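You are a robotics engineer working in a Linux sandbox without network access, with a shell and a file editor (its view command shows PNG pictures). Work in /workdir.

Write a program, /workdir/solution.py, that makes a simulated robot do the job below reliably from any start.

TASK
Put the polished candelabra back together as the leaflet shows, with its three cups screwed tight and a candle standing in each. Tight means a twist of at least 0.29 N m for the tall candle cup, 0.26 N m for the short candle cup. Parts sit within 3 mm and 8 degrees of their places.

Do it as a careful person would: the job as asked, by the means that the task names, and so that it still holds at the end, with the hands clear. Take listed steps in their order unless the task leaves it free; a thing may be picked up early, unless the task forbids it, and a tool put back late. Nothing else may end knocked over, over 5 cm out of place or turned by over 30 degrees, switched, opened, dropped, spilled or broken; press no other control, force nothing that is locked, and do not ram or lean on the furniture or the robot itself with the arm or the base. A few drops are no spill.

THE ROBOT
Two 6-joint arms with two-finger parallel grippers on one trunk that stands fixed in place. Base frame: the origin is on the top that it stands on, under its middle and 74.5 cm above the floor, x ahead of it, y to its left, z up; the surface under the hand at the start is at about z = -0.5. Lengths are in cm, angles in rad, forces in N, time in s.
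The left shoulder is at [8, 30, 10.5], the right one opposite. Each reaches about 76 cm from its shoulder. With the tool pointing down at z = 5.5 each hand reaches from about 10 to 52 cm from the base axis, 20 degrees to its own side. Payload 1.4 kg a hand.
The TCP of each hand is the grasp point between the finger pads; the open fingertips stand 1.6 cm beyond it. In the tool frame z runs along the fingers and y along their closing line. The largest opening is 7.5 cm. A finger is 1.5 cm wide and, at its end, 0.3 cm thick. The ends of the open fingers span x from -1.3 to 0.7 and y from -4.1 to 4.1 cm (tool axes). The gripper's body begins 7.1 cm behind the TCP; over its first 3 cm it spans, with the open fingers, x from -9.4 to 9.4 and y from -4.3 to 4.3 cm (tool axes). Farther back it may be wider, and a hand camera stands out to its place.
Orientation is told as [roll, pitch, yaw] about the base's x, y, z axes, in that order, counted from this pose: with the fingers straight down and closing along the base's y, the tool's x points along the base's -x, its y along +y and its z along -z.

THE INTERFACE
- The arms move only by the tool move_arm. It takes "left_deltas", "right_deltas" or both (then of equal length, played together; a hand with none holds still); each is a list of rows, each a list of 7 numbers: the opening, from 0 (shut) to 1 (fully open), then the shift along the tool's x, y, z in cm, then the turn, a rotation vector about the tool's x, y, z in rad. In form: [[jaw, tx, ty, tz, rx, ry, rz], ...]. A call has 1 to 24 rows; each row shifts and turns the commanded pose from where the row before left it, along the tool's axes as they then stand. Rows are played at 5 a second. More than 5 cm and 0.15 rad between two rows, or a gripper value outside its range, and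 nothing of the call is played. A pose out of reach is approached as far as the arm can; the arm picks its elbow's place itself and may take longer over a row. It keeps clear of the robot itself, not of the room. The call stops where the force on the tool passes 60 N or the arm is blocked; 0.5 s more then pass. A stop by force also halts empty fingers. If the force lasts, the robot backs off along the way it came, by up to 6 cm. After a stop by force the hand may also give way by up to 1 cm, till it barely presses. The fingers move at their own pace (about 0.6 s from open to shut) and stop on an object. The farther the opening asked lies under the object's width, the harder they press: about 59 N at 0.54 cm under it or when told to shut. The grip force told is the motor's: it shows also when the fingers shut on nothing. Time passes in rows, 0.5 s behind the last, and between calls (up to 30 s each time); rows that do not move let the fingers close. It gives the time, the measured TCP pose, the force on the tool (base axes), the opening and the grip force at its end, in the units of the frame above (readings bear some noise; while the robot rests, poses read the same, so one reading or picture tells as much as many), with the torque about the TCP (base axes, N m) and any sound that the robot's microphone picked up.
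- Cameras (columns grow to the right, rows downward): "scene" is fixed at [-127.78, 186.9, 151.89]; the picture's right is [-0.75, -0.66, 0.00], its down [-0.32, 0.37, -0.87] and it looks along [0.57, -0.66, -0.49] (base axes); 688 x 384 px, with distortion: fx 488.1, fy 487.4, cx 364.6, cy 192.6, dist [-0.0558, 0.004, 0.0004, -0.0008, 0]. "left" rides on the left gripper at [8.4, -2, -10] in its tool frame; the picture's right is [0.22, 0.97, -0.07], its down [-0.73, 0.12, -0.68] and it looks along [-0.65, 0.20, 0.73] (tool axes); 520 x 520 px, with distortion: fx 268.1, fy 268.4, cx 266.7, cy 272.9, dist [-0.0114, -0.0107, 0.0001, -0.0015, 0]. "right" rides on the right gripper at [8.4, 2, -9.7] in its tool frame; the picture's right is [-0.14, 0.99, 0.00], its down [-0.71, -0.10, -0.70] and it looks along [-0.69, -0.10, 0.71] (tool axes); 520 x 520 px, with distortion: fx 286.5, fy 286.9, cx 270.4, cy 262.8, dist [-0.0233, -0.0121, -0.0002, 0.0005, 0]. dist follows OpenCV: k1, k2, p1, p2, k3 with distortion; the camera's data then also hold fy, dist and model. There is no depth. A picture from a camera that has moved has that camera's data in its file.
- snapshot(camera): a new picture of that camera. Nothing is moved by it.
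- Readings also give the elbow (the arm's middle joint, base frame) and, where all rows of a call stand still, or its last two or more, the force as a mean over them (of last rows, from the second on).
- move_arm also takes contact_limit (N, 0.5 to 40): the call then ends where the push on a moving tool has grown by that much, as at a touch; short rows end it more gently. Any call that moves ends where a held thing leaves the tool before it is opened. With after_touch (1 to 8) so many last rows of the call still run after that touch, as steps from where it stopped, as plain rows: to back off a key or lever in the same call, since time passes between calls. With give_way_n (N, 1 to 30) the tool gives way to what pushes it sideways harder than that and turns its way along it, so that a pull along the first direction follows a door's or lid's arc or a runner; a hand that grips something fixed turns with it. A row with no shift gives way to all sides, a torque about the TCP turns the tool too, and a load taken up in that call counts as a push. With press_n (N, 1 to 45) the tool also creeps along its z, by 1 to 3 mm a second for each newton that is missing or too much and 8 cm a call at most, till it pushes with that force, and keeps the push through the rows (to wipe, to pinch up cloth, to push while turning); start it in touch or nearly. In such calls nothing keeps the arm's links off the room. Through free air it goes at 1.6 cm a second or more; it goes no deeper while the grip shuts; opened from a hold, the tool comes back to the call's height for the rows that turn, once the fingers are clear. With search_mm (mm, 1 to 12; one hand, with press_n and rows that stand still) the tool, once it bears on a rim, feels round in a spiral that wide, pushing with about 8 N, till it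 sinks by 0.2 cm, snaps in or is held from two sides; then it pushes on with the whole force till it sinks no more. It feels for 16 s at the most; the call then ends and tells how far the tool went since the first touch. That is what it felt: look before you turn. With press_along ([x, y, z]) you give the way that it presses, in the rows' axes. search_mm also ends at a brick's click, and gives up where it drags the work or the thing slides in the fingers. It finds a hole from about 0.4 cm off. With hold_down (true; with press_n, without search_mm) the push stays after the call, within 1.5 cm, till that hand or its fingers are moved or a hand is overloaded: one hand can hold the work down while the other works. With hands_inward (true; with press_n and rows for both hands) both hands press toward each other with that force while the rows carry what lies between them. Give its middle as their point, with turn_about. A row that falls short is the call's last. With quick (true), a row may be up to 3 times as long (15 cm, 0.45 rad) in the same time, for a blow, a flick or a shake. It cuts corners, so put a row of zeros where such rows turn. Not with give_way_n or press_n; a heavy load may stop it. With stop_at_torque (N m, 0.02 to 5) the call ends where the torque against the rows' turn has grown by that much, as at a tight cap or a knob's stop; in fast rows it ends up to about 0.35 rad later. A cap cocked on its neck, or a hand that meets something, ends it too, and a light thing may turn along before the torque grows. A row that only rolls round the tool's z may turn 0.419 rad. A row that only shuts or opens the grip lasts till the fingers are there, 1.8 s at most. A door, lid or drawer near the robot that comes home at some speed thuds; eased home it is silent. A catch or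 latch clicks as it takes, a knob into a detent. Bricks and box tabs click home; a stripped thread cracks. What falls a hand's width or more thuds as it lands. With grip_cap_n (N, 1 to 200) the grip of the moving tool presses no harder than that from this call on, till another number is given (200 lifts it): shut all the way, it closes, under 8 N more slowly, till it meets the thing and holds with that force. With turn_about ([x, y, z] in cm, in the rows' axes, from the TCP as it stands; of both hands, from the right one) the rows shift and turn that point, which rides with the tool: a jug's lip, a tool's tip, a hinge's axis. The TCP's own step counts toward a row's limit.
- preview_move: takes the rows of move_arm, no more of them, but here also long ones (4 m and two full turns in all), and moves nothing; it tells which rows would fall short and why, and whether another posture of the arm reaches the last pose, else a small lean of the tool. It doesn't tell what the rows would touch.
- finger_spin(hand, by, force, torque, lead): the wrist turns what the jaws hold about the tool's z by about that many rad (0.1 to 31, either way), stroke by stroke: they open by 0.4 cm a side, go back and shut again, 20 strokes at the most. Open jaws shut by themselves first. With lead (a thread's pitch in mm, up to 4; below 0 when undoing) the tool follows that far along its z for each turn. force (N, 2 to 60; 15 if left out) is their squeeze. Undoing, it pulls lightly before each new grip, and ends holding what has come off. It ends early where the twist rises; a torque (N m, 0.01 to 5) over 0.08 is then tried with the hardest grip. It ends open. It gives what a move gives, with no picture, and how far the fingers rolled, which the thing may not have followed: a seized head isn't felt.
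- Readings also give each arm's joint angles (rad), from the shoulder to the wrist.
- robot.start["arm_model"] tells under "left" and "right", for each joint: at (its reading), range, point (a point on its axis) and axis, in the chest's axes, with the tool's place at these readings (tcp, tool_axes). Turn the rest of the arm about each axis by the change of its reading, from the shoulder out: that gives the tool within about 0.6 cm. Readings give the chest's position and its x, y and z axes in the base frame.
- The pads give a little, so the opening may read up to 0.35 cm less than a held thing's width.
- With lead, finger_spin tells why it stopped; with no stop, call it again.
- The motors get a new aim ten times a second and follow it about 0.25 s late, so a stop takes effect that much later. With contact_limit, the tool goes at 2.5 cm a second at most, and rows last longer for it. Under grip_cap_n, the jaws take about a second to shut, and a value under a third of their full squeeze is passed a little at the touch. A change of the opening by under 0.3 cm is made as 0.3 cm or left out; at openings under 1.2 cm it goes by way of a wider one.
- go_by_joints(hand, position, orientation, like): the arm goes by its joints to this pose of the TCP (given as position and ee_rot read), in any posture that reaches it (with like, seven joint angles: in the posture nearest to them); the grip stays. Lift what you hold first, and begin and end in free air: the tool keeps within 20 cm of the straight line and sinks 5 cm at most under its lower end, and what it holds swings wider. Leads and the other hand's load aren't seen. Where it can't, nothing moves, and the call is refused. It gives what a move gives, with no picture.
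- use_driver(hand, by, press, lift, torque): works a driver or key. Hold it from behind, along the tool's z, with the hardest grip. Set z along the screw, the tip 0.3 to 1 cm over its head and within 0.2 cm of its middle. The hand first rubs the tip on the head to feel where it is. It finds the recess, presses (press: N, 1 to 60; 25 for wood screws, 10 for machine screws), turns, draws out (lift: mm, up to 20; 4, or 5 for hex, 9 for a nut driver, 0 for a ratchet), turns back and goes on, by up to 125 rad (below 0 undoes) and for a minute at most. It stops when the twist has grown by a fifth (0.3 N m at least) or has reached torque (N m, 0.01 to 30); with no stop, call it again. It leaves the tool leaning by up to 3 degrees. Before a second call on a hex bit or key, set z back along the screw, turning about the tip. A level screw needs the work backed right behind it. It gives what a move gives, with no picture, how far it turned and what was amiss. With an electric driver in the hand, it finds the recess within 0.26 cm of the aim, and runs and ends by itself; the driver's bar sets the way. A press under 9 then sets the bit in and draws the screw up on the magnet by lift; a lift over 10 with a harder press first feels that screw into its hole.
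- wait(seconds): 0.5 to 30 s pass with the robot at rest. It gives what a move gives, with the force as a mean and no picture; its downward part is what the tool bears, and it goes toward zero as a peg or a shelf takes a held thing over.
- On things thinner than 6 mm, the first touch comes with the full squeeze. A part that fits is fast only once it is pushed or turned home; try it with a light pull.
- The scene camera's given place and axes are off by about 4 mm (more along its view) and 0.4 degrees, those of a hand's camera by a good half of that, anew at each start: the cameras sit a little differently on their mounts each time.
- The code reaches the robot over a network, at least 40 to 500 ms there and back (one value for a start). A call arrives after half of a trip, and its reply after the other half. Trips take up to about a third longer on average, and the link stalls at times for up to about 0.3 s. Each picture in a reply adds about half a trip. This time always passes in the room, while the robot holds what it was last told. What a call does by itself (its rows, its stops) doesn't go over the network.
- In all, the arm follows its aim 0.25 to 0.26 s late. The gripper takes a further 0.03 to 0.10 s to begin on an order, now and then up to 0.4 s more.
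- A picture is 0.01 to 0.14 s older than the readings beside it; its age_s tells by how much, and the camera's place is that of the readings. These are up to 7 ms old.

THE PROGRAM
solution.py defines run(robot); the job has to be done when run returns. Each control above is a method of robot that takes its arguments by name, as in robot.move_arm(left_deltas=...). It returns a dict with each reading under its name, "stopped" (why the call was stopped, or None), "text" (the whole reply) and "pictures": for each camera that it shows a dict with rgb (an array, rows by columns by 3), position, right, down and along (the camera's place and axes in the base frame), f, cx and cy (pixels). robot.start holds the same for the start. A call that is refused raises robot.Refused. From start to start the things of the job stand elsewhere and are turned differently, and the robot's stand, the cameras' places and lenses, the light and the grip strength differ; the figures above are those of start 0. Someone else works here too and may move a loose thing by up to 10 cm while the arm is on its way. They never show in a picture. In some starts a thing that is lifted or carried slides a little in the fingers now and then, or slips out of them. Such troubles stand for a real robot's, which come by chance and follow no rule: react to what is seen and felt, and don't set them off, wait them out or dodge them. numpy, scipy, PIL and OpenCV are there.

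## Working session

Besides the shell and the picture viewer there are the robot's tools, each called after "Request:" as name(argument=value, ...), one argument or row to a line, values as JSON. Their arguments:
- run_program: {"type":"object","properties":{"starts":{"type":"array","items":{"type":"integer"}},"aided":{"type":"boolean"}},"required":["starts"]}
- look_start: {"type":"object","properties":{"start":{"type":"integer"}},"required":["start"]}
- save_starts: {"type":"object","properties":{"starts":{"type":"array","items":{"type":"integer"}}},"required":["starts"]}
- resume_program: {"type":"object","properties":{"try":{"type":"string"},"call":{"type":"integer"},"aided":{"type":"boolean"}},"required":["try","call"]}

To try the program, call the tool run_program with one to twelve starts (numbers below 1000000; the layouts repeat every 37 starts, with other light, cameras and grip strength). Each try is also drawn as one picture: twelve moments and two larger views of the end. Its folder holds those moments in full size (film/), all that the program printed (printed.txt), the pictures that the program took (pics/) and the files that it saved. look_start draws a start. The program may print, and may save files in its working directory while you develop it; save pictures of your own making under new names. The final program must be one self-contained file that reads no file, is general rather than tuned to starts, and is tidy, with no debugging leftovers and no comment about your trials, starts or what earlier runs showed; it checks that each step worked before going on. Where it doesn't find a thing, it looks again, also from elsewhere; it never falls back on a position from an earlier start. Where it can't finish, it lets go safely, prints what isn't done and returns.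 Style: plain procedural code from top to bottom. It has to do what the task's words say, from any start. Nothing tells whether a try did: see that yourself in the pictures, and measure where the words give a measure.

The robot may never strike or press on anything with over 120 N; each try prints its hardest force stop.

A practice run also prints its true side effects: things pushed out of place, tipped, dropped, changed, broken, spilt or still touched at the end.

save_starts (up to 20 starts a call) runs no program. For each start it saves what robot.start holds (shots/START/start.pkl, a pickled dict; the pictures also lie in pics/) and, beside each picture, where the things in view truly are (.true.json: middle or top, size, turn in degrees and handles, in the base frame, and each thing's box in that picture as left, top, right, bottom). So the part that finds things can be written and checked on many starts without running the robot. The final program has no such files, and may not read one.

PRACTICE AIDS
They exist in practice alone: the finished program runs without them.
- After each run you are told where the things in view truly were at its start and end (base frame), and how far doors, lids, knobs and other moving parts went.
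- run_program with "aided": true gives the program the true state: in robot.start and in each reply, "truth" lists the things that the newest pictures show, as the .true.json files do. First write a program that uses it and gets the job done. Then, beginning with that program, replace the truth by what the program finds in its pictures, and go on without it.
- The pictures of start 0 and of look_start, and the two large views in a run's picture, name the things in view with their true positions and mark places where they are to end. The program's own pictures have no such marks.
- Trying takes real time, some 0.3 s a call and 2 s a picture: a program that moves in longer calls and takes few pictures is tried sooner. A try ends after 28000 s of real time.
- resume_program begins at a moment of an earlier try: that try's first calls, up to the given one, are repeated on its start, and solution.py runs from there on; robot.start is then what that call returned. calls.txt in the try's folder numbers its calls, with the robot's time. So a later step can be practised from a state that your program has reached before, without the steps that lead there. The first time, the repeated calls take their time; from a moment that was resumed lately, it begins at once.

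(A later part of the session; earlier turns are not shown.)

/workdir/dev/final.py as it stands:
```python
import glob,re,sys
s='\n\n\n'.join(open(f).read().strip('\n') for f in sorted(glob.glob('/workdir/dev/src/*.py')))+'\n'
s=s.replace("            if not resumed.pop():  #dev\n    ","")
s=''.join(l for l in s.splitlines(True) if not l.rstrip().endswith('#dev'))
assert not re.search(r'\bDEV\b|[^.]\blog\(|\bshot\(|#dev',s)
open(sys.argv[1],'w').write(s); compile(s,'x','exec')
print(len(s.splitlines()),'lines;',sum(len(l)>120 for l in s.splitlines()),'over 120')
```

Request:
run_program(
  starts=[164,118,198,205,206,207,208,210,211,222,227,228],
  aided=true,
)

```text
start 164: the program ran to its end; ended at 1990 s after 1310 calls; force stops 0; side effects: none; picture: runs/037_start164/film.png
truly, at the start (base frame, cm): turned stem middle [14.7, 1.7, 2.8], turned 116.0 degrees; scrolled arm middle [40.8, 15.9, 1.9], turned 92.0 degrees; short striped candle middle [41.8, -23.3, 6.4], turned -59.0 degrees; drip pan middle [32.5, 5.3, 1.3], turned -110.0 degrees; short striped candle middle [41.6, -28.5, 6.4], turned 83.0 degrees; drip pan middle [35.4, -25.7, 1.3], turned -54.0 degrees; short striped candle middle [41.4, -33.7, 6.4], turned -14.0 degrees; tall candle cup middle [16.8, -24.7, 3.3], turned 67.0 degrees; short candle cup middle [26.5, 13.9, 2.1], turned 168.0 degrees; short candle cup middle [17.2, -31.5, 2.1], turned -91.0 degrees; green project board middle [33.0, -4.2, 1.5], turned -92.0 degrees; candelabra foot middle [33.0, -4.2, 6.3], turned -92.0 degrees; candelabra leaflet middle [61.2, -7.4, 13.2], turned -95.0 degrees; tumbler middle [28.9, 68.0, 21.9], turned 178.0 degrees; yellow t-shirt middle [21.2, -61.8, 2.1], its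 own corners (two of the hem, then the upper outer ends) [[16.1, -64.0, 0.2], [21.6, -61.2, 0.1], [24.2, -68.1, 0.0], [17.2, -50.2, 0.1]], the middle of its top edge [25.9, -58.4, 0.1], 22% lying open
truly, at the end (base frame, cm): turned stem middle [32.8, -4.1, 6.6], turned 74.0 degrees; scrolled arm middle [32.8, -4.1, 10.6], turned 85.0 degrees; short striped candle middle [33.4, 4.1, 18.2], turned 1.0 degrees; drip pan middle [33.5, 4.1, 11.1], turned -104.0 degrees; short striped candle middle [32.8, -4.0, 19.3], turned -167.0 degrees; drip pan middle [32.1, -12.4, 11.1], turned 54.0 degrees; short striped candle middle [32.1, -12.3, 18.2], turned 22.0 degrees; tall candle cup middle [32.8, -4.1, 13.1], turned 159.0 degrees; short candle cup middle [33.5, 4.1, 12.7], turned 150.0 degrees; short candle cup middle [32.1, -12.4, 12.7], turned -157.0 degrees; tumbler middle [28.9, 68.0, 21.9], turned 178.0 degrees
truly, parts that move: citrus press lever turns from 0 (shut) to 62 (open) degrees: 2.2 at the start, 2.2 to 2.2 on the way, 2.2 at the end
The tall cup is tight at 0.47 N m.
Taking a new look: a move was stopped: stopped in row 2 (left hand): the held thing left the tool; the commanded pose is now the measured one
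The left cup is tight at 0.47 N m.
The right cup is tight at 0.51 N m.
The candelabra is together.

start 118: the program ran to its end; ended at 1586 s after 1016 calls; force stops 0; side effects: none; picture: runs/037_start118/film.png
truly, at the start (base frame, cm): turned stem middle [17.6, -14.1, 3.0], turned 48.0 degrees; scrolled arm middle [36.8, 16.7, 1.2], turned -74.0 degrees; short striped candle middle [44.1, -23.0, 5.9], turned 87.0 degrees; drip pan middle [28.2, 20.9, 0.6], turned 70.0 degrees; short striped candle middle [44.5, -28.4, 5.9], turned 67.0 degrees; drip pan middle [42.5, 0.0, 0.6], turned 133.0 degrees; short striped candle middle [45.0, -33.8, 5.9], turned -125.0 degrees; tall candle cup middle [11.0, -9.2, 1.4], turned 121.0 degrees; short candle cup middle [16.9, 13.6, 1.4], turned -41.0 degrees; short candle cup middle [19.8, -30.2, 1.4], turned 172.0 degrees; green project board middle [32.5, -4.3, 0.7], turned -85.0 degrees; candelabra foot middle [32.5, -4.3, 5.8], turned -85.0 degrees; candelabra leaflet middle [60.5, -0.3, 12.4], turned -85.0 degrees; yellow t-shirt middle [27.9, -62.9, 1.3], its own corners (two of the hem, then the upper outer ends) [[23.1, -65.7, -0.6], [28.2, -62.3, -0.7], [31.7, -68.8, -0.8], [22.5, -51.9, -0.7]], the middle of its top edge [32.1, -59.0, -0.7], 22% lying open
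truly, at the end (base frame, cm): turned stem middle [32.5, -4.0, 6.1], turned 60.0 degrees; scrolled arm middle [32.5, -3.9, 10.2], turned -96.0 degrees; short striped candle middle [33.4, 4.7, 18.2], turned 138.0 degrees; drip pan middle [33.4, 4.6, 10.8], turned 26.0 degrees; short striped candle middle [32.5, -3.8, 19.3], turned 118.0 degrees; drip pan middle [31.6, -12.6, 10.8], turned -174.0 degrees; short striped candle middle [31.6, -12.5, 18.2], turned -81.0 degrees; tall candle cup middle [32.5, -3.9, 12.9], turned -71.0 degrees; short candle cup middle [33.4, 4.7, 12.5], turned 22.0 degrees; short candle cup middle [31.6, -12.5, 12.5], turned 113.0 degrees
truly, parts that move: citrus press lever turns from 0 (shut) to 62 (open) degrees: 2.9 at the start, 2.9 to 2.9 on the way, 2.9 at the end
The tall cup is tight at 0.50 N m.
The left cup is tight at 0.87 N m.
The right cup is tight at 0.58 N m.
The candelabra is together.

start 198: the program ran to its end; ended at 1560 s after 1141 calls; force stops 0; side effects: none; picture: runs/037_start198/film.png
truly, at the start (base frame, cm): turned stem middle [20.0, 3.0, 3.5], turned 65.0 degrees; scrolled arm middle [44.1, 29.9, 1.8], turned 72.0 degrees; short striped candle middle [45.8, -7.8, 6.3], turned 4.0 degrees; drip pan middle [34.6, 20.1, 1.3], turned 36.0 degrees; short striped candle middle [46.3, -12.9, 6.3], turned -81.0 degrees; drip pan middle [32.6, -4.1, 1.3], turned -158.0 degrees; short striped candle middle [46.8, -18.0, 6.3], turned 13.0 degrees; tall candle cup middle [24.0, -20.7, 3.2], turned 95.0 degrees; short candle cup middle [28.2, 34.9, 2.1], turned -112.0 degrees; short candle cup middle [17.4, -6.5, 1.2], turned 49.0 degrees; candelabra foot middle [34.7, 9.9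, 6.2], turned -85.0 degrees; yellow t-shirt middle [30.5, -48.8, 2.1], its own corners (two of the hem, then the upper outer ends) [[25.7, -51.6, 0.2], [30.8, -48.2, 0.0], [34.3, -54.6, 0.0], [25.0, -37.8, 0.0]], the middle of its top edge [34.7, -44.9, 0.1], 22% lying open; green project board middle [34.7, 9.9, 1.4], turned -85.0 degrees; candelabra leaflet middle [62.1, 14.8, 13.1], turned -86.0 degrees
truly, at the end (base frame, cm): turned stem middle [34.8, 10.3, 6.5], turned 83.0 degrees; scrolled arm middle [34.8, 10.2, 10.4], turned -95.0 degrees; short striped candle middle [35.5, 18.4, 18.0], turned 56.0 degrees; drip pan middle [35.6, 18.4, 11.0], turned 105.0 degrees; drip pan middle [34.1, 2.0, 11.0], turned -135.0 degrees; tall candle cup middle [34.8, 10.2, 12.9], turned -100.0 degrees; short candle cup middle [35.5, 18.4, 12.6], turned 21.0 degrees
The tall cup is tight at 0.47 N m.
Taking a new look: a move was stopped: stopped in row 5 (left hand): the held thing left the tool; the commanded pose is now the measured one
The left cup is tight at 0.51 N m.
The right cup is tight at 0.63 N m.
The candelabra is together.

start 205: the program ran to its end; ended at 1581 s after 1049 calls; force stops 0; side effects: none; picture: runs/037_start205/film.png
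truly, at the start (base frame, cm): scrolled arm middle [49.5, 10.2, 1.2], turned 79.0 degrees; short striped candle middle [40.5, -24.5, 5.7], turned -93.0 degrees; drip pan middle [45.2, -10.7, 0.6], turned 85.0 degrees; short striped candle middle [39.4, -29.4, 5.7], turned 84.0 degrees; drip pan middle [34.2, -21.8, 0.6], turned 57.0 degrees; short striped candle middle [38.2, -34.4, 5.7], turned 127.0 degrees; tall candle cup middle [22.2, -27.1, 2.6], turned 143.0 degrees; short candle cup middle [31.4, 24.5, 1.4], turned 15.0 degrees; short candle cup middle [17.0, -1.1, 1.1], turned 64.0 degrees; green project board middle [35.7, -4.2, 0.8], turned -103.0 degrees; candelabra foot middle [35.7, -4.2, 5.5], turned -103.0 degrees; candelabra leaflet middle [63.3, -11.5, 12.5], turned -105.0 degrees; yellow t-shirt middle [12.9, -58.5, 1.4], its own corners (two of the hem, then the upper outer ends) [[7.5, -59.6, -0.5], [13.5, -58.0, -0.6], [14.7, -65.3, -0.7], [11.3, -46.3, -0.6]], the middle of its top edge [18.2, -56.1, -0.6], 22% lying open
truly, at the end (base frame, cm): short striped candle middle [39.3, 3.7, 17.3], turned -20.0 degrees; short striped candle middle [37.0, -4.2, 18.3], turned 155.0 degrees
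The tall cup is tight at 0.48 N m.
The left cup is tight at 0.70 N m.
The right cup is tight at 0.59 N m.
The candelabra is together.

start 206: the program ran to its end; ended at 1592 s after 1082 calls; force stops 0; side effects: none; picture: runs/037_start206/film.png
truly, at the start (base frame, cm): turned stem middle [25.4, 10.9, 2.7], turned 111.0 degrees; scrolled arm middle [35.9, 21.7, 1.0], turned 120.0 degrees; short striped candle middle [41.4, -15.8, 5.4], turned 8.0 degrees; drip pan middle [27.2, 24.6, 0.4], turned -72.0 degrees; short striped candle middle [41.9, -20.8, 5.4], turned -101.0 degrees; drip pan middle [41.2, 2.1, 0.4], turned -137.0 degrees; short striped candle middle [42.4, -25.9, 5.4], turned 58.0 degrees; tall candle cup middle [22.2, -24.9, 2.4], turned -42.0 degrees; short candle cup middle [10.1, 17.8, 0.4], turned -69.0 degrees; short candle cup middle [18.1, 2.8, 1.2], turned -126.0 degrees; candelabra foot middle [30.5, 1.8, 5.3], turned -85.0 degrees; yellow t-shirt middle [26.2, -56.9, 1.2], its own corners (two of the hem, then the upper outer ends) [[21.4, -59.7, -0.7], [26.5, -56.2, -0.8], [30.0, -62.7, -0.9], [20.7, -45.8, -0.8]], the middle of its top edge [30.4, -52.9, -0.8], 22% lying open; candelabra leaflet middle [57.7, 2.7, 12.3], turned -85.0 degrees; green project board middle [30.5, 1.8, 0.6], turned -85.0 degrees
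truly, at the end (base frame, cm): turned stem middle [31.3, 1.9, 5.6], turned 99.0 degrees; scrolled arm middle [31.3, 1.8, 9.5], turned 92.0 degrees; drip pan middle [31.1, 9.9, 10.1], turned -62.0 degrees; short striped candle middle [31.3, 1.8, 18.0], turned -39.0 degrees; drip pan middle [31.6, -6.4, 10.1], turned -159.0 degrees; short candle cup middle [31.1, 10.0, 11.6], turned -174.0 degrees
The tall cup is tight at 0.46 N m.
The left cup is tight at 0.43 N m.
The right cup is tight at 0.55 N m.
The candelabra is together.

start 207: the program ran to its end; ended at 1553 s after 1043 calls; force stops 0; side effects: none; picture: runs/037_start207/film.png
truly, at the start (base frame, cm): turned stem middle [15.9, 0.0, 2.5], turned 148.0 degrees; scrolled arm middle [38.4, 15.1, 1.6], turned -124.0 degrees; short striped candle middle [50.0, -21.2, 6.3], turned 79.0 degrees; drip pan middle [39.1, -13.0, 1.0], turned -11.0 degrees; short striped candle middle [50.7, -26.5, 6.3], turned 77.0 degrees; drip pan middle [36.9, -26.3, 1.0], turned 36.0 degrees; short striped candle middle [51.4, -31.8, 6.3], turned 127.0 degrees; tall candle cup middle [40.5, -33.9, 3.1], turned -139.0 degrees; short candle cup middle [19.4, 15.3, 1.8], turned -165.0 degrees; short candle cup middle [25.5, -19.6, 1.8], turned -91.0 degrees; green project board middle [37.7, -3.2, 1.2], turned -82.0 degrees; candelabra foot middle [37.7, -3.2, 6.1], turned -82.0 degrees; yellow t-shirt middle [35.8, -62.1, 1.7], its own corners (two of the hem, then the upper outer ends) [[31.1, -65.0, -0.1], [36.1, -61.4, -0.3], [39.8, -67.7, -0.3], [29.9, -51.3, -0.3]], the middle of its top edge [39.8, -58.0, -0.3], 22% lying open; candelabra leaflet middle [66.5, -0.7, 12.8], turned -83.0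 degrees
truly, at the end (base frame, cm): turned stem middle [38.0, -2.2, 6.5], turned 106.0 degrees; scrolled arm middle [37.9, -2.2, 10.6], turned -93.0 degrees; short striped candle middle [38.4, 6.4, 18.4], turned 131.0 degrees; drip pan middle [38.5, 6.3, 11.1], turned -71.0 degrees; short striped candle middle [37.9, -2.2, 19.5], turned 121.0 degrees; drip pan middle [37.4, -10.7, 11.1], turned 129.0 degrees; short striped candle middle [37.4, -10.7, 18.4], turned 161.0 degrees; tall candle cup middle [37.9, -2.2, 13.2], turned 24.0 degrees; short candle cup middle [38.4, 6.3, 12.8], turned -148.0 degrees; short candle cup middle [37.4, -10.8, 12.8], turned -137.0 degrees
truly, parts that move: citrus press lever turns from 0 (shut) to 62 (open) degrees: -0 at the start, -0 to -0 on the way, -0 at the end
The tall cup is tight at 0.50 N m.
The left cup is tight at 0.62 N m.
The right cup is tight at 0.45 N m.
The candelabra is together.

start 208: the program ran to its end; ended at 1530 s after 1193 calls; force stops 0; side effects: none; picture: runs/037_start208/film.png
truly, at the start (base frame, cm): turned stem middle [17.6, -11.6, 2.0], turned -176.0 degrees; scrolled arm middle [42.7, 13.3, 1.2], turned 111.0 degrees; short striped candle middle [48.9, -26.8, 5.7], turned 155.0 degrees; drip pan middle [46.6, -13.7, 0.6], turned -152.0 degrees; short striped candle middle [49.9, -31.9, 5.7], turned -102.0 degrees; drip pan middle [41.6, -20.5, 0.6], turned -75.0 degrees; short striped candle middle [50.8, -37.0, 5.7], turned -14.0 degrees; tall candle cup middle [29.4, -39.4, 2.6], turned 138.0 degrees; short candle cup middle [19.6, 16.3, 1.4], turned 1.0 degrees; short candle cup middle [40.0, -37.7, 1.4], turned -61.0 degrees; yellow t-shirt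 middle [37.3, -68.9, 1.4], its own corners (two of the hem, then the upper outer ends) [[32.8, -72.1, -0.5], [37.6, -68.2, -0.6], [41.6, -74.3, -0.7], [30.8, -58.4, -0.6]], the middle of its top edge [41.1, -64.6, -0.6], 22% lying open; candelabra foot middle [36.1, -10.0, 5.6], turned -79.0 degrees; citrus press middle [38.2, 69.7, 31.7], turned -79.0 degrees; green project board middle [36.1, -10.0, 0.8], turned -79.0 degrees
truly, at the end (base frame, cm): turned stem middle [36.4, -9.5, 5.9], turned -151.0 degrees; scrolled arm middle [36.2, -9.5, 9.9], turned 98.0 degrees; short striped candle middle [35.1, -1.3, 17.5], turned -90.0 degrees; drip pan middle [35.1, -1.2, 10.4], turned -121.0 degrees; short striped candle middle [36.3, -9.5, 18.5], turned -15.0 degrees; drip pan middle [37.5, -17.7, 10.4], turned -73.0 degrees; short striped candle middle [37.4, -17.7, 17.5], turned 13.0 degrees; tall candle cup middle [36.3, -9.5, 12.4], turned -102.0 degrees; short candle cup middle [35.1, -1.3, 12.0], turned -95.0 degrees; short candle cup middle [37.4, -17.7, 12.0], turned 87.0 degrees
truly, parts that move: citrus press lever turns from 0 (shut) to 62 (open) degrees: -0 at the start, -0 to -0 on the way, -0 at the end
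The tall cup is tight at 0.49 N m.
The left cup is tight at 0.67 N m.
The right cup is tight at 0.52 N m.
The candelabra is together.

start 210: the program ran to its end; ended at 1308 s after 1018 calls; force stops 0; side effects: none; picture: runs/037_start210/film.png
truly, at the start (base frame, cm): turned stem middle [23.7, 2.8, 2.8], turned -91.0 degrees; scrolled arm middle [42.8, 15.0, 1.1], turned -94.0 degrees; short striped candle middle [44.3, -17.4, 5.6], turned -11.0 degrees; drip pan middle [37.2, 21.9, 0.5], turned -92.0 degrees; short striped candle middle [44.5, -22.5, 5.6], turned -44.0 degrees; drip pan middle [36.4, -10.3, 0.5], turned -30.0 degrees; short striped candle middle [44.7, -27.6, 5.6], turned 103.0 degrees; tall candle cup middle [16.0, -1.0, 1.7], turned -111.0 degrees; short candle cup middle [21.9, -20.1, 1.3], turned -115.0 degrees; candelabra foot middle [34.2, 0.9, 5.4], turned -88.0 degrees; green project board middle [34.2, 0.9, 0.7], turned -88.0 degrees; yellow t-shirt middle [26.7, -57.4, 1.3], its own corners (two of the hem, then the upper outer ends) [[21.8, -59.9, -0.6], [27.1, -56.8, -0.7], [30.3, -63.5, -0.8], [21.9, -46.1, -0.7]], the middle of its top edge [31.2, -53.7, -0.7], 22% lying open; candelabra leaflet middle [61.8, 0.0, 12.4], turned -89.0 degrees; tumbler middle [26.0, 70.4, 21.1], turned -167.0 degrees
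truly, at the end (base frame, cm): turned stem middle [34.7, 1.0, 5.8], turned -75.0 degrees; scrolled arm middle [34.7, 1.1, 9.7], turned -91.0 degrees; short striped candle middle [34.9, 9.3, 17.3], turned 60.0 degrees; drip pan middle [34.9, 9.2, 10.3], turned -116.0 degrees; short striped candle middle [34.8, 1.1, 18.3], turned 19.0 degrees; tall candle cup middle [34.8, 1.0, 12.2], turned -123.0 degrees; short candle cup middle [34.8, 9.3, 11.8], turned -159.0 degrees; tumbler middle [26.0, 70.4, 21.1], turned -167.0 degrees
The tall cup is tight at 0.71 N m.
The left cup is tight at 0.64 N m.
The right cup is tight at 0.46 N m.
The candelabra is together.

start 211: the program ran to its end; ended at 1386 s after 1048 calls; force stops 0; side effects: none; picture: runs/037_start211/film.png
truly, at the start (base frame, cm): turned stem middle [23.8, 2.5, 3.6], turned 173.0 degrees; scrolled arm middle [38.4, 16.4, 1.8], turned 5.0 degrees; short striped candle middle [46.5, -19.1, 6.5], turned -179.0 degrees; drip pan middle [33.0, 9.1, 1.3], turned -180.0 degrees; short striped candle middle [47.2, -24.4, 6.5], turned 65.0 degrees; drip pan middle [37.1, -16.9, 1.3], turned 50.0 degrees; short striped candle middle [47.9, -29.7, 6.5], turned -147.0 degrees; tall candle cup middle [21.4, -11.8, 3.3], turned -73.0 degrees; short candle cup middle [26.1, 29.1, 2.1], turned -1.0 degrees; short candle cup middle [28.4, -21.0, 2.1], turned 84.0 degrees; green project board middle [34.4, -1.0, 1.4], turned -83.0 degrees; candelabra foot middle [34.4, -1.0, 6.4], turned -83.0 degrees; candelabra leaflet middle [62.3, 6.5, 13.1], turned -82.0 degrees; yellow t-shirt middle [32.0, -59.8, 2.0], its own corners (two of the hem, then the upper outer ends) [[27.3, -62.8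, 0.1], [32.3, -59.2, 0.0], [36.0, -65.6, -0.1], [26.2, -49.0, -0.1]], the middle of its top edge [36.1, -55.8, 0.0], 22% lying open
truly, at the end (base frame, cm): turned stem middle [34.8, -0.2, 6.7], turned 126.0 degrees; scrolled arm middle [34.8, -0.2, 10.8], turned -93.0 degrees; short striped candle middle [35.1, 8.4, 18.7], turned -123.0 degrees; short striped candle middle [34.7, -0.2, 19.7], turned 115.0 degrees; drip pan middle [34.4, -8.8, 11.4], turned 42.0 degrees; short striped candle middle [34.4, -8.7, 18.7], turned -108.0 degrees; tall candle cup middle [34.7, -0.2, 13.4], turned 107.0 degrees; short candle cup middle [34.4, -8.8, 13.0], turned -100.0 degrees
truly, parts that move: citrus press lever turns from 0 (shut) to 62 (open) degrees: -0 at the start, -0 to -0 on the way, -0 at the end
The tall cup is tight at 0.49 N m.
The left cup is tight at 0.60 N m.
The right cup is tight at 0.79 N m.
The candelabra is together.

start 222: the program ran to its end; ended at 1560 s after 1177 calls; force stops 0; side effects: none; picture: runs/037_start222/film.png
truly, at the start (base frame, cm): turned stem middle [19.9, 1.2, 3.2], turned -64.0 degrees; scrolled arm middle [48.1, 20.7, 1.5], turned -94.0 degrees; short striped candle middle [41.3, -16.0, 6.0], turned -115.0 degrees; drip pan middle [30.3, 27.2, 0.9], turned 72.0 degrees; short striped candle middle [41.1, -21.1, 6.0], turned -28.0 degrees; drip pan middle [46.5, -10.6, 0.9], turned 120.0 degrees; short striped candle middle [40.8, -26.3, 6.0], turned -98.0 degrees; tall candle cup middle [19.8, -22.2, 2.9], turned -26.0 degrees; short candle cup middle [28.6, -32.3, 0.9], turned 149.0 degrees; green project board middle [32.9, 3.3, 1.1], turned -93.0 degrees; candelabra foot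 middle [32.9, 3.3, 5.9], turned -93.0 degrees; candelabra leaflet middle [60.9, 1.9, 12.8], turned -93.0 degrees; yellow t-shirt middle [20.2, -54.2, 1.7], its own corners (two of the hem, then the upper outer ends) [[15.1, -56.3, -0.2], [20.7, -53.6, -0.3], [23.2, -60.5, -0.4], [16.4, -42.5, -0.3]], the middle of its top edge [25.0, -50.9, -0.3], 22% lying open
truly, at the end (base frame, cm): turned stem middle [33.8, 3.3, 6.2], turned -74.0 degrees; scrolled arm middle [33.6, 3.3, 10.1], turned -96.0 degrees; short striped candle middle [34.5, 11.6, 17.8], turned -37.0 degrees; drip pan middle [34.5, 11.6, 10.7], turned 7.0 degrees; short striped candle middle [32.7, -4.9, 17.8], turned -63.0 degrees; short candle cup middle [34.5, 11.6, 12.3], turned -86.0 degrees; short candle cup middle [32.7, -4.9, 12.3], turned 0.0 degrees
The tall cup is tight at 0.49 N m.
Taking a new look: the pan is no longer where it was
The left cup is tight at 0.48 N m.
The right cup is tight at 0.45 N m.
The candelabra is together.

start 227: the program ran to its end; ended at 1378 s after 1131 calls; force stops 0; side effects: none; picture: runs/037_start227/film.png
truly, at the start (base frame, cm): turned stem middle [20.7, 5.4, 3.3], turned -130.0 degrees; scrolled arm middle [45.7, 13.7, 1.6], turned -57.0 degrees; short striped candle middle [44.6, -26.4, 6.1], turned -24.0 degrees; drip pan middle [32.5, 9.9, 1.0], turned -128.0 degrees; short striped candle middle [44.5, -31.6, 6.1], turned 138.0 degrees; drip pan middle [41.2, -18.1, 1.0], turned 166.0 degrees; short striped candle middle [44.4, -36.9, 6.1], turned 172.0 degrees; tall candle cup middle [25.7, 1.0, 3.0], turned -85.0 degrees; short candle cup middle [18.0, 19.0, 1.2], turned 59.0 degrees; short candle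 cup middle [24.6, -13.4, 1.8], turned -5.0 degrees; green project board middle [35.5, -7.1, 1.1], turned -91.0 degrees; candelabra foot middle [35.5, -7.1, 6.0], turned -91.0 degrees; candelabra leaflet middle [63.5, -7.7, 12.8], turned -91.0 degrees; tumbler middle [33.8, 68.1, 21.5], turned 140.0 degrees; yellow t-shirt middle [24.3, -64.9, 1.7], its own corners (two of the hem, then the upper outer ends) [[19.3, -67.1, -0.1], [24.8, -64.3, -0.3], [27.5, -71.1, -0.3], [20.2, -53.3, -0.3]], the middle of its top edge [29.0, -61.4, -0.3], 22% lying open
truly, at the end (base frame, cm): turned stem middle [35.7, -6.8, 6.3], turned -166.0 degrees; scrolled arm middle [35.7, -6.8, 10.3], turned -97.0 degrees; short striped candle middle [36.7, 1.6, 18.1], turned 96.0 degrees; drip pan middle [36.7, 1.5, 10.9], turned -161.0 degrees; short striped candle middle [35.7, -6.8, 19.1], turned -167.0 degrees; drip pan middle [34.7, -15.2, 10.9], turned 128.0 degrees; short striped candle middle [34.6, -15.1, 18.1], turned -148.0 degrees; tall candle cup middle [35.6, -6.8, 12.9], turned 11.0 degrees; short candle cup middle [36.7, 1.5, 12.5], turned -149.0 degrees; short candle cup middle [34.6, -15.2, 12.5], turned -52.0 degrees; tumbler middle [33.8, 68.1, 21.5], turned 140.0 degrees
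truly, parts that move: citrus press lever turns from 0 (shut) to 62 (open) degrees: -0 at the start, -0 to -0 on the way, -0 at the end
The tall cup is tight at 0.66 N m.
The left cup is tight at 0.65 N m.
The right cup is tight at 0.53 N m.
The candelabra is together.

start 228: the program ran to its end; ended at 1827 s after 1232 calls; force stops 0; side effects: none; picture: runs/037_start228/film.png
truly, at the start (base frame, cm): turned stem middle [20.6, -19.5, 3.6], turned -15.0 degrees; scrolled arm middle [38.2, 19.0, 1.8], turned 134.0 degrees; short striped candle middle [45.8, -17.6, 6.5], turned -61.0 degrees; drip pan middle [28.4, 21.0, 1.2], turned -175.0 degrees; short striped candle middle [46.6, -23.0, 6.5], turned 71.0 degrees; drip pan middle [45.7, -9.1, 1.2], turned 33.0 degrees; short striped candle middle [47.4, -28.3, 6.5], turned -96.0 degrees; tall candle cup middle [24.5, -4.8, 3.3], turned 4.0 degrees; short candle cup middle [17.6, 18.7, 2.0], turned -174.0 degrees; short candle cup middle [20.3, -0.8, 2.0], turned 130.0 degrees; candelabra foot middle [33.2, 0.4, 6.3], turned -82.0 degrees; yellow t-shirt middle [32.0, -58.5, 1.9], its own corners (two of the hem, then the upper outer ends) [[27.4, -61.5, 0.0], [32.3, -57.8, -0.1], [36.1, -64.1, -0.2], [26.0, -47.8, -0.1]], the middle of its top edge [36.0, -54.3, -0.1], 22% lying open; green project board middle [33.2, 0.4, 1.3], turned -82.0 degrees; candelabra leaflet middle [61.0, 4.5, 13.0], turned -82.0 degrees
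truly, at the end (base frame, cm): turned stem middle [33.7, 0.5, 6.7], turned -6.0 degrees; scrolled arm middle [33.6, 0.6, 10.8], turned 91.0 degrees; short striped candle middle [33.5, 9.3, 18.7], turned 2.0 degrees; drip pan middle [33.5, 9.2, 11.4], turned -167.0 degrees; short striped candle middle [33.6, 0.6, 19.8], turned 129.0 degrees; drip pan middle [33.9, -8.1, 11.4], turned 43.0 degrees; short striped candle middle [33.8, -8.1, 18.7], turned -54.0 degrees; tall candle cup middle [33.6, 0.5, 13.5], turned 114.0 degrees; short candle cup middle [33.5, 9.2, 13.1], turned -133.0 degrees; short candle cup middle [33.8, -8.1, 13.1], turned -120.0 degrees
The tall cup is tight at 0.44 N m.
The left cup is tight at 0.49 N m.
The right cup is tight at 0.83 N m.
The candelabra is together.
```

```bash
cd /workdir/dev; python3 final.py ../solution.py; OMP_NUM_THREADS=1 timeout 500 python3 yaws3.py 037; grep SQUARE ../runs/037*/log.txt | head -60
```

```text
2122 lines; 0 over 120
037_start118 loose seen  0.0±0.0 true  0.0 | screw seen  0.1±0.1 true -0.5 | fast seen -0.4±0.5 true -1.0 | pans -1.0 hub off mm [ 0.1 -0.4] screw [0.2 0.1 0.2 0.2 0.  0.1]
037_start164 loose seen -0.1±0.0 true  0.0 | screw seen -0.3±0.6 true  0.0 | fast seen -1.0±0.3 true -0.3 | pans -0.8 hub off mm [-0.1 -0. ] screw [-0.1 -0.1 -0.1 -0.3 -0.8 -0.9 -2. ]
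037_start198 loose seen -0.0±0.0 true  1.0 | screw seen  0.3±0.2 true  0.8 | fast seen -0.3±0.3 true -0.6 | pans -1.2 hub off mm [0.4 0. ] screw [-0.1 -0.1  0.2  0.4  0.4  0.4]
037_start205 loose seen -0.0±0.0 true -2.0 | screw seen -0.5±0.5 true -0.4 | fast seen -0.8±0.4 true  0.0 | pans -0.2 hub off mm [0.9 0.3] screw [-0.1 -0.2 -0.4 -0.5 -0.5 -1.5]
037_start206 loose seen -0.1±0.0 true  0.0 | screw seen -0.0±0.0 true  0.3 | fast seen -0.2±0.1 true -0.1 | pans -0.3 hub off mm [ 0. -0.] screw [-0.1 -0.1  0.  -0.   0.1 -0.  -0. ]
037_start207 loose seen -0.1±0.1 true  0.0 | screw seen  0.0±0.1 true -0.5 | fast seen -0.3±0.2 true -0.3 | pans -0.7 hub off mm [ 0. -0.] screw [-0.1 -0.1 -0.   0.1  0.   0.1]
037_start208 loose seen -0.0±0.0 true  0.0 | screw seen  0.1±0.1 true -0.5 | fast seen  0.1±0.2 true -0.5 | pans -0.7 hub off mm [-0.6  0.1] screw [-0.  -0.   0.1  0.1  0.2  0.2]
037_start210 loose seen -0.1±0.0 true  1.0 | screw seen  0.1±0.1 true  0.5 | fast seen -0.0±0.1 true  0.3 | pans 0.3 hub off mm [-0.6  0.6] screw [-0.1 -0.1 -0.1  0.2  0.2  0.2]
037_start211 loose seen -0.0±0.0 true  1.0 | screw seen  0.4±0.2 true  0.2 | fast seen -0.3±0.2 true -0.1 | pans -0.6 hub off mm [0.4 0.1] screw [-0.   0.   0.2  0.4  0.4  0.4  0.6]
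037_start222 loose seen  0.0±0.0 true  0.5 | screw seen  0.3±0.2 true  0.0 | fast seen -0.6±0.3 true -0.4 | pans 0.2 hub off mm [-0.4  0.1] screw [0.  0.1 0.3 0.4 0.6 0.6]
037_start227 loose seen -0.1±0.1 true  0.0 | screw seen -0.1±0.1 true  0.3 | fast seen -0.6±0.3 true  0.2 | pans 0.2 hub off mm [ 0.6 -0.2] screw [-0.2 -0.2 -0.1 -0.2 -0.1 -0.  -0.1]
037_start228 loose seen  0.0±0.0 true  2.0 | screw seen  0.2±0.1 true  1.0 | fast seen  0.1±0.2 true -0.2 | pans 0.3 hub off mm [0.  0.5] screw [0.  0.1 0.2 0.3 0.2 0.3]
../runs/037_start118/log.txt:[255 442s c60] SQUARE 1.1  TRUE arm [32.6, -4.3, 10.2] y-85.0 t0 foot [32.5, -4.3, 5.8] y-85.0 t0 lag [ 0.07  0.09 -0.07] F [-0.6 -1.2  0.4] T [ 0.01 -0.03  0.03] w 2.83 g 59
../runs/037_start118/log.txt:[284 483s c60] SQUARE 0.5  TRUE arm [32.6, -4.3, 10.2] y-86.0 t0 foot [32.5, -4.3, 5.8] y-85.0 t0 lag [ 0.03  0.07 -0.13] F [ 0.3 -0.7  0.2] T [ 0.06 -0.02  0.02] w 2.83 g 59
../runs/037_start118/log.txt:[315 526s c61] SQUARE 0.3  TRUE arm [32.5, -4.4, 10.2] y-86.0 t0 foot [32.5, -4.3, 5.8] y-85.0 t0 lag [ 0.07  0.17 -0.07] F [-0.1  0.1  0.2] T [0.02 0.05 0.05] w 2.83 g 59
../runs/037_start118/log.txt:[342 564s c61] SQUARE 0.1  TRUE arm [32.6, -4.4, 10.2] y-86.0 t0 foot [32.5, -4.3, 5.8] y-85.0 t0 lag [ 0.07  0.16 -0.07] F [-0.7  0.3 -0.2] T [ 0.01 -0.01  0.  ] w 2.83 g 59
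../runs/037_start164/log.txt:[216 359s c44] SQUARE 1.8  TRUE arm [32.9, -4.1, 10.6] y88.0 t0 foot [32.9, -4.1, 6.3] y-92.0 t0 lag [-0.    0.17 -0.41] F [-0.1  0.1 -0.1] T [ 0.04 -0.02 -0.04] w 2.74 g 50
../runs/037_start164/log.txt:[250 405s c45] SQUARE 0.8  TRUE arm [32.8, -4.2, 10.6] y87.0 t0 foot [32.8, -4.1, 6.3] y-93.0 t0 lag [ 0.08  0.13 -0.37] F [-0.3 -0.4  0.5] T [ 0.02 -0.03  0.  ] w 2.70 g 50
../runs/037_start164/log.txt:[284 451s c45] SQUARE 0.0  TRUE arm [32.7, -4.2, 10.6] y86.0 t0 foot [32.7, -4.2, 6.3] y-94.0 t0 lag [-0.01  0.14 -0.37] F [-0.4 -0.7  0.4] T [-0.01 -0.03 -0.03] w 2.70 g 50
../runs/037_start164/log.txt:[314 494s c46] SQUARE 0.5  TRUE arm [32.8, -4.2, 10.6] y86.0 t0 foot [32.8, -4.1, 6.3] y-94.0 t0 lag [-0.    0.16 -0.36] F [ 0.7  1.3 -0.2] T [0.06 0.   0.03] w 2.70 g 50
../runs/037_start198/log.txt:[218 327s c59] SQUARE 1.3  TRUE arm [34.8, 9.9, 10.4] y-83.0 t0 foot [34.8, 9.9, 6.2] y-85.0 t0 lag [ 0.07 -0.09 -0.17] F [-0.5 -0.5 -1.1] T [ 0.01 -0.03  0.03] w 2.67 g 58
../runs/037_start198/log.txt:[252 370s c60] SQUARE 0.5  TRUE arm [34.8, 9.9, 10.4] y-84.0 t0 foot [34.8, 9.9, 6.2] y-85.0 t0 lag [ 0.09 -0.09 -0.13] F [1.3 0.1 0.6] T [ 0.03 -0.01  0.03] w 2.67 g 58
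../runs/037_start198/log.txt:[287 413s c61] SQUARE 0.2  TRUE arm [34.8, 9.9, 10.4] y-85.0 t0 foot [34.8, 9.9, 6.2] y-85.0 t0 lag [ 0.04 -0.05 -0.13] F [0.3 0.1 0.1] T [0.   0.02 0.05] w 2.67 g 58
../runs/037_start205/log.txt:[224 378s c55] SQUARE -1.5  TRUE arm [35.7, -4.2, 9.8] y75.0 t0 foot [35.7, -4.2, 5.5] y-103.0 t0 lag [ 0.12 -0.05 -0.03] F [1.3 1.  0.6] T [-0.03 -0.01  0.02] w 2.67 g 57
../runs/037_start205/log.txt:[256 423s c56] SQUARE -0.5  TRUE arm [35.7, -4.1, 9.8] y76.0 t0 foot [35.7, -4.1, 5.5] y-103.0 t0 lag [ 0.05 -0.09  0.03] F [-1.9  0.4 -0.1] T [-0.02 -0.04  0.09] w 2.67 g 57
../runs/037_start205/log.txt:[291 471s c57] SQUARE 0.1  TRUE arm [35.7, -4.1, 9.8] y77.0 t0 foot [35.7, -4.1, 5.5] y-103.0 t0 lag [ 0.06 -0.03 -0.  ] F [-0.7  0.4 -0.2] T [ 0.03 -0.05  0.09] w 2.67 g 57
../runs/037_start205/log.txt:[323 516s c57] SQUARE -0.1  TRUE arm [35.7, -4.1, 9.8] y77.0 t0 foot [35.7, -4.1, 5.5] y-104.0 t0 lag [ 0.07 -0.03 -0.  ] F [0.4 0.9 0.9] T [ 0.   -0.04  0.05] w 2.67 g 57
../runs/037_start206/log.txt:[207 337s c57] SQUARE -0.5  TRUE arm [30.5, 1.9, 9.5] y95.0 t0 foot [30.5, 1.8, 5.3] y-85.0 t0 lag [-0.11 -0.2  -0.25] F [0.  0.1 0.1] T [ 0.01  0.02 -0.01] w 2.66 g 58
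../runs/037_start206/log.txt:[240 383s c58] SQUARE 0.3  TRUE arm [30.5, 1.8, 9.5] y96.0 t0 foot [30.5, 1.8, 5.3] y-85.0 t0 lag [-0.12 -0.14 -0.11] F [-0.7 -0.3  0.5] T [ 0.01  0.05 -0.01] w 2.66 g 57
../runs/037_start206/log.txt:[273 427s c58] SQUARE 0.5  TRUE arm [30.5, 1.8, 9.5] y96.0 t0 foot [30.5, 1.8, 5.3] y-85.0 t0 lag [-0.11 -0.16 -0.11] F [-0.3 -0.1  0.1] T [-0.04  0.04 -0.01] w 2.66 g 58
../runs/037_start207/log.txt:[216 356s c55] SQUARE 0.1  TRUE arm [37.7, -3.2, 10.6] y-82.0 t0 foot [37.7, -3.2, 6.1] y-82.0 t0 lag [-0.16  0.13 -0.19] F [ 1.4 -0.2 -0.2] T [-0.03  0.02 -0.03] w 2.81 g 55
../runs/037_start207/log.txt:[246 397s c55] SQUARE 0.8  TRUE arm [37.7, -3.2, 10.6] y-82.0 t0 foot [37.7, -3.2, 6.1] y-82.0 t0 lag [-0.15  0.13 -0.19] F [0.6 0.4 0.3] T [0.   0.05 0.01] w 2.81 g 55
../runs/037_start207/log.txt:[284 446s c56] SQUARE 0.3  TRUE arm [37.7, -3.2, 10.6] y-83.0 t0 foot [37.7, -3.2, 6.1] y-82.0 t0 lag [-0.12  0.1  -0.15] F [-1.1  0.1 -0.5] T [ 0.03  0.02 -0.04] w 2.81 g 55
../runs/037_start208/log.txt:[220 314s c60] SQUARE 0.8  TRUE arm [36.2, -10.0, 9.9] y101.0 t0 foot [36.1, -10.0, 5.6] y-79.0 t0 lag [-0.07 -0.    0.01] F [-0.8  1.3 -0.1] T [0.03 0.   0.01] w 2.72 g 51
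../runs/037_start208/log.txt:[253 355s c61] SQUARE 0.4  TRUE arm [36.1, -10.0, 9.9] y100.0 t0 foot [36.1, -10.0, 5.6] y-79.0 t0 lag [-0.02  0.01  0.02] F [1.1 0.9 1.3] T [ 0.02 -0.03 -0.04] w 2.72 g 51
../runs/037_start208/log.txt:[287 395s c62] SQUARE 0.1  TRUE arm [36.1, -10.1, 9.9] y100.0 t0 foot [36.2, -10.1, 5.6] y-79.0 t0 lag [-0.02  0.    0.03] F [ 0.9  0.2 -0.1] T [-0.01 -0.02  0.01] w 2.72 g 51
../runs/037_start208/log.txt:[318 433s c62] SQUARE 0.1  TRUE arm [36.2, -10.1, 9.9] y100.0 t0 foot [36.2, -10.1, 5.6] y-79.0 t0 lag [-0.02  0.    0.02] F [ 1.3  1.2 -0.4] T [ 0.01 -0.03 -0.27] w 2.72 g 51
../runs/037_start210/log.txt:[207 301s c51] SQUARE 0.5  TRUE arm [34.2, 0.9, 9.7] y-87.0 t0 foot [34.2, 0.9, 5.4] y-88.0 t0 lag [ 0.02 -0.09 -0.08] F [0.2 0.  0.6] T [-0.03 -0.04 -0.01] w 2.70 g 53
../runs/037_start210/log.txt:[242 342s c52] SQUARE 0.3  TRUE arm [34.2, 0.9, 9.7] y-87.0 t0 foot [34.2, 0.9, 5.4] y-88.0 t0 lag [ 0.02  0.   -0.07] F [-0.4  0.3  0.1] T [-0.03 -0.03  0.  ] w 2.70 g 54
../runs/037_start210/log.txt:[275 381s c53] SQUARE 0.3  TRUE arm [34.2, 0.9, 9.7] y-87.0 t0 foot [34.2, 0.9, 5.4] y-88.0 t0 lag [ 0.02  0.   -0.07] F [-0.4 -0.2 -0.2] T [0.02 0.02 0.  ] w 2.70 g 53
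../runs/037_start210/log.txt:[306 419s c53] SQUARE 0.3  TRUE arm [34.3, 0.9, 9.7] y-87.0 t0 foot [34.3, 0.8, 5.4] y-88.0 t0 lag [ 0.03  0.01 -0.05] F [-0.6 -0.5  0.2] T [-0.02 -0.01 -0.01] w 2.70 g 53
../runs/037_start211/log.txt:[210 317s c66] SQUARE 0.3  TRUE arm [34.4, -1.0, 10.8] y-82.0 t0 foot [34.4, -1.0, 6.4] y-83.0 t0 lag [ 0.08 -0.11 -0.06] F [-0.7  0.6  0. ] T [ 0.02  0.02 -0.01] w 2.80 g 52
../runs/037_start211/log.txt:[242 357s c66] SQUARE 0.3  TRUE arm [34.4, -1.0, 10.8] y-82.0 t0 foot [34.4, -1.1, 6.4] y-83.0 t0 lag [ 0.08 -0.11 -0.05] F [-0.9  0.1 -0.5] T [-0.01  0.02 -0.01] w 2.80 g 52
../runs/037_start211/log.txt:[275 398s c67] SQUARE 0.3  TRUE arm [34.5, -1.0, 10.8] y-83.0 t0 foot [34.4, -1.1, 6.4] y-83.0 t0 lag [ 0.08 -0.11 -0.05] F [-0.7 -0.2 -0.4] T [ 0.01 -0.04 -0.01] w 2.80 g 52
../runs/037_start211/log.txt:[308 439s c67] SQUARE 0.2  TRUE arm [34.5, -1.0, 10.8] y-83.0 t0 foot [34.4, -1.1, 6.4] y-83.0 t0 lag [ 0.07 -0.1  -0.05] F [-1.1  0.4 -0.7] T [ 0.02 -0.03  0.04] w 2.80 g 52
../runs/037_start222/log.txt:[205 303s c55] SQUARE 0.4  TRUE arm [32.9, 3.2, 10.2] y-93.0 t0 foot [32.9, 3.3, 5.9] y-93.0 t0 lag [-0.04 -0.04 -0.23] F [ 0.6 -0.3  0.1] T [-0.03  0.02  0.  ] w 2.72 g 59
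../runs/037_start222/log.txt:[239 344s c56] SQUARE 0.4  TRUE arm [32.9, 3.3, 10.2] y-93.0 t0 foot [32.9, 3.2, 5.9] y-93.0 t0 lag [ 0.01  0.03 -0.12] F [ 0.8  0.2 -0.9] T [0.04 0.   0.  ] w 2.72 g 59
../runs/037_start222/log.txt:[274 385s c56] SQUARE 0.5  TRUE arm [33.0, 3.2, 10.2] y-93.0 t0 foot [33.0, 3.2, 5.9] y-93.0 t0 lag [ 0.03  0.02 -0.11] F [0.7 0.7 1. ] T [ 0.02  0.02 -0.02] w 2.72 g 59
../runs/037_start227/log.txt:[211 292s c47] SQUARE 0.4  TRUE arm [35.5, -7.1, 10.3] y-91.0 t0 foot [35.5, -7.1, 6.0] y-91.0 t0 lag [-0.02 -0.01 -0.07] F [0.5 1.2 0.2] T [ 0.   -0.02  0.03] w 2.75 g 50
../runs/037_start227/log.txt:[242 328s c48] SQUARE 0.5  TRUE arm [35.5, -7.1, 10.3] y-91.0 t0 foot [35.5, -7.1, 6.0] y-91.0 t0 lag [-0.03  0.01 -0.1 ] F [-0.1 -0.2  0.8] T [-0.04  0.07 -0.05] w 2.75 g 50
../runs/037_start227/log.txt:[275 364s c49] SQUARE 0.3  TRUE arm [35.5, -7.1, 10.3] y-91.0 t0 foot [35.5, -7.1, 6.0] y-91.0 t0 lag [-0.03 -0.    0.  ] F [-0.2  0.5  0.6] T [ 0.01  0.02 -0.01] w 2.75 g 50
../runs/037_start227/log.txt:[305 398s c49] SQUARE 0.2  TRUE arm [35.5, -7.1, 10.3] y-91.0 t0 foot [35.5, -7.1, 6.0] y-91.0 t0 lag [-0.02 -0.01  0.01] F [-1.7  0.1  0.3] T [ 0.01  0.02 -0.04] w 2.75 g 50
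../runs/037_start227/log.txt:[336 435s c49] SQUARE 0.2  TRUE arm [35.5, -7.1, 10.3] y-91.0 t0 foot [35.5, -7.1, 6.0] y-91.0 t0 lag [-0.02 -0.02  0.01] F [-1.8  0.7  0.4] T [ 0.02 -0.03  0.03] w 2.75 g 50
../runs/037_start228/log.txt:[214 360s c57] SQUARE 0.5  TRUE arm [33.2, 0.4, 10.8] y99.0 t0 foot [33.2, 0.3, 6.3] y-82.0 t0 lag [-0.01 -0.08 -0.12] F [-0.2 -0.2  0.4] T [ 0.03  0.03 -0.05] w 2.84 g 59
../runs/037_start228/log.txt:[246 406s c57] SQUARE 0.5  TRUE arm [33.2, 0.4, 10.8] y99.0 t0 foot [33.2, 0.3, 6.3] y-82.0 t0 lag [ 0.03 -0.07 -0.04] F [0.9 0.  1.8] T [-0.01 -0.01  0.  ] w 2.84 g 60
../runs/037_start228/log.txt:[284 457s c58] SQUARE -0.1  TRUE arm [33.2, 0.4, 10.8] y98.0 t1 foot [33.2, 0.3, 6.3] y-82.0 t0 lag [-0.01 -0.02 -0.13] F [ 0.3 -0.8  1.3] T [0.03 0.   0.01] w 2.84 g 59
../runs/037_start228/log.txt:[315 501s c58] SQUARE -0.4  TRUE arm [33.3, 0.3, 10.8] y98.0 t1 foot [33.3, 0.3, 6.3] y-82.0 t0 lag [-0.   -0.03 -0.12] F [-1.6 -0.1  0.3] T [-0.04 -0.01 -0.01] w 2.84 g 59
../runs/037_start228/log.txt:[348 547s c59] SQUARE -0.5  TRUE arm [33.3, 0.3, 10.8] y98.0 t0 foot [33.3, 0.3, 6.3] y-82.0 t0 lag [-0.01 -0.05 -0.1 ] F [0.2 0.6 0.1] T [-0.09  0.08 -0.03] w 2.84 g 59
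```

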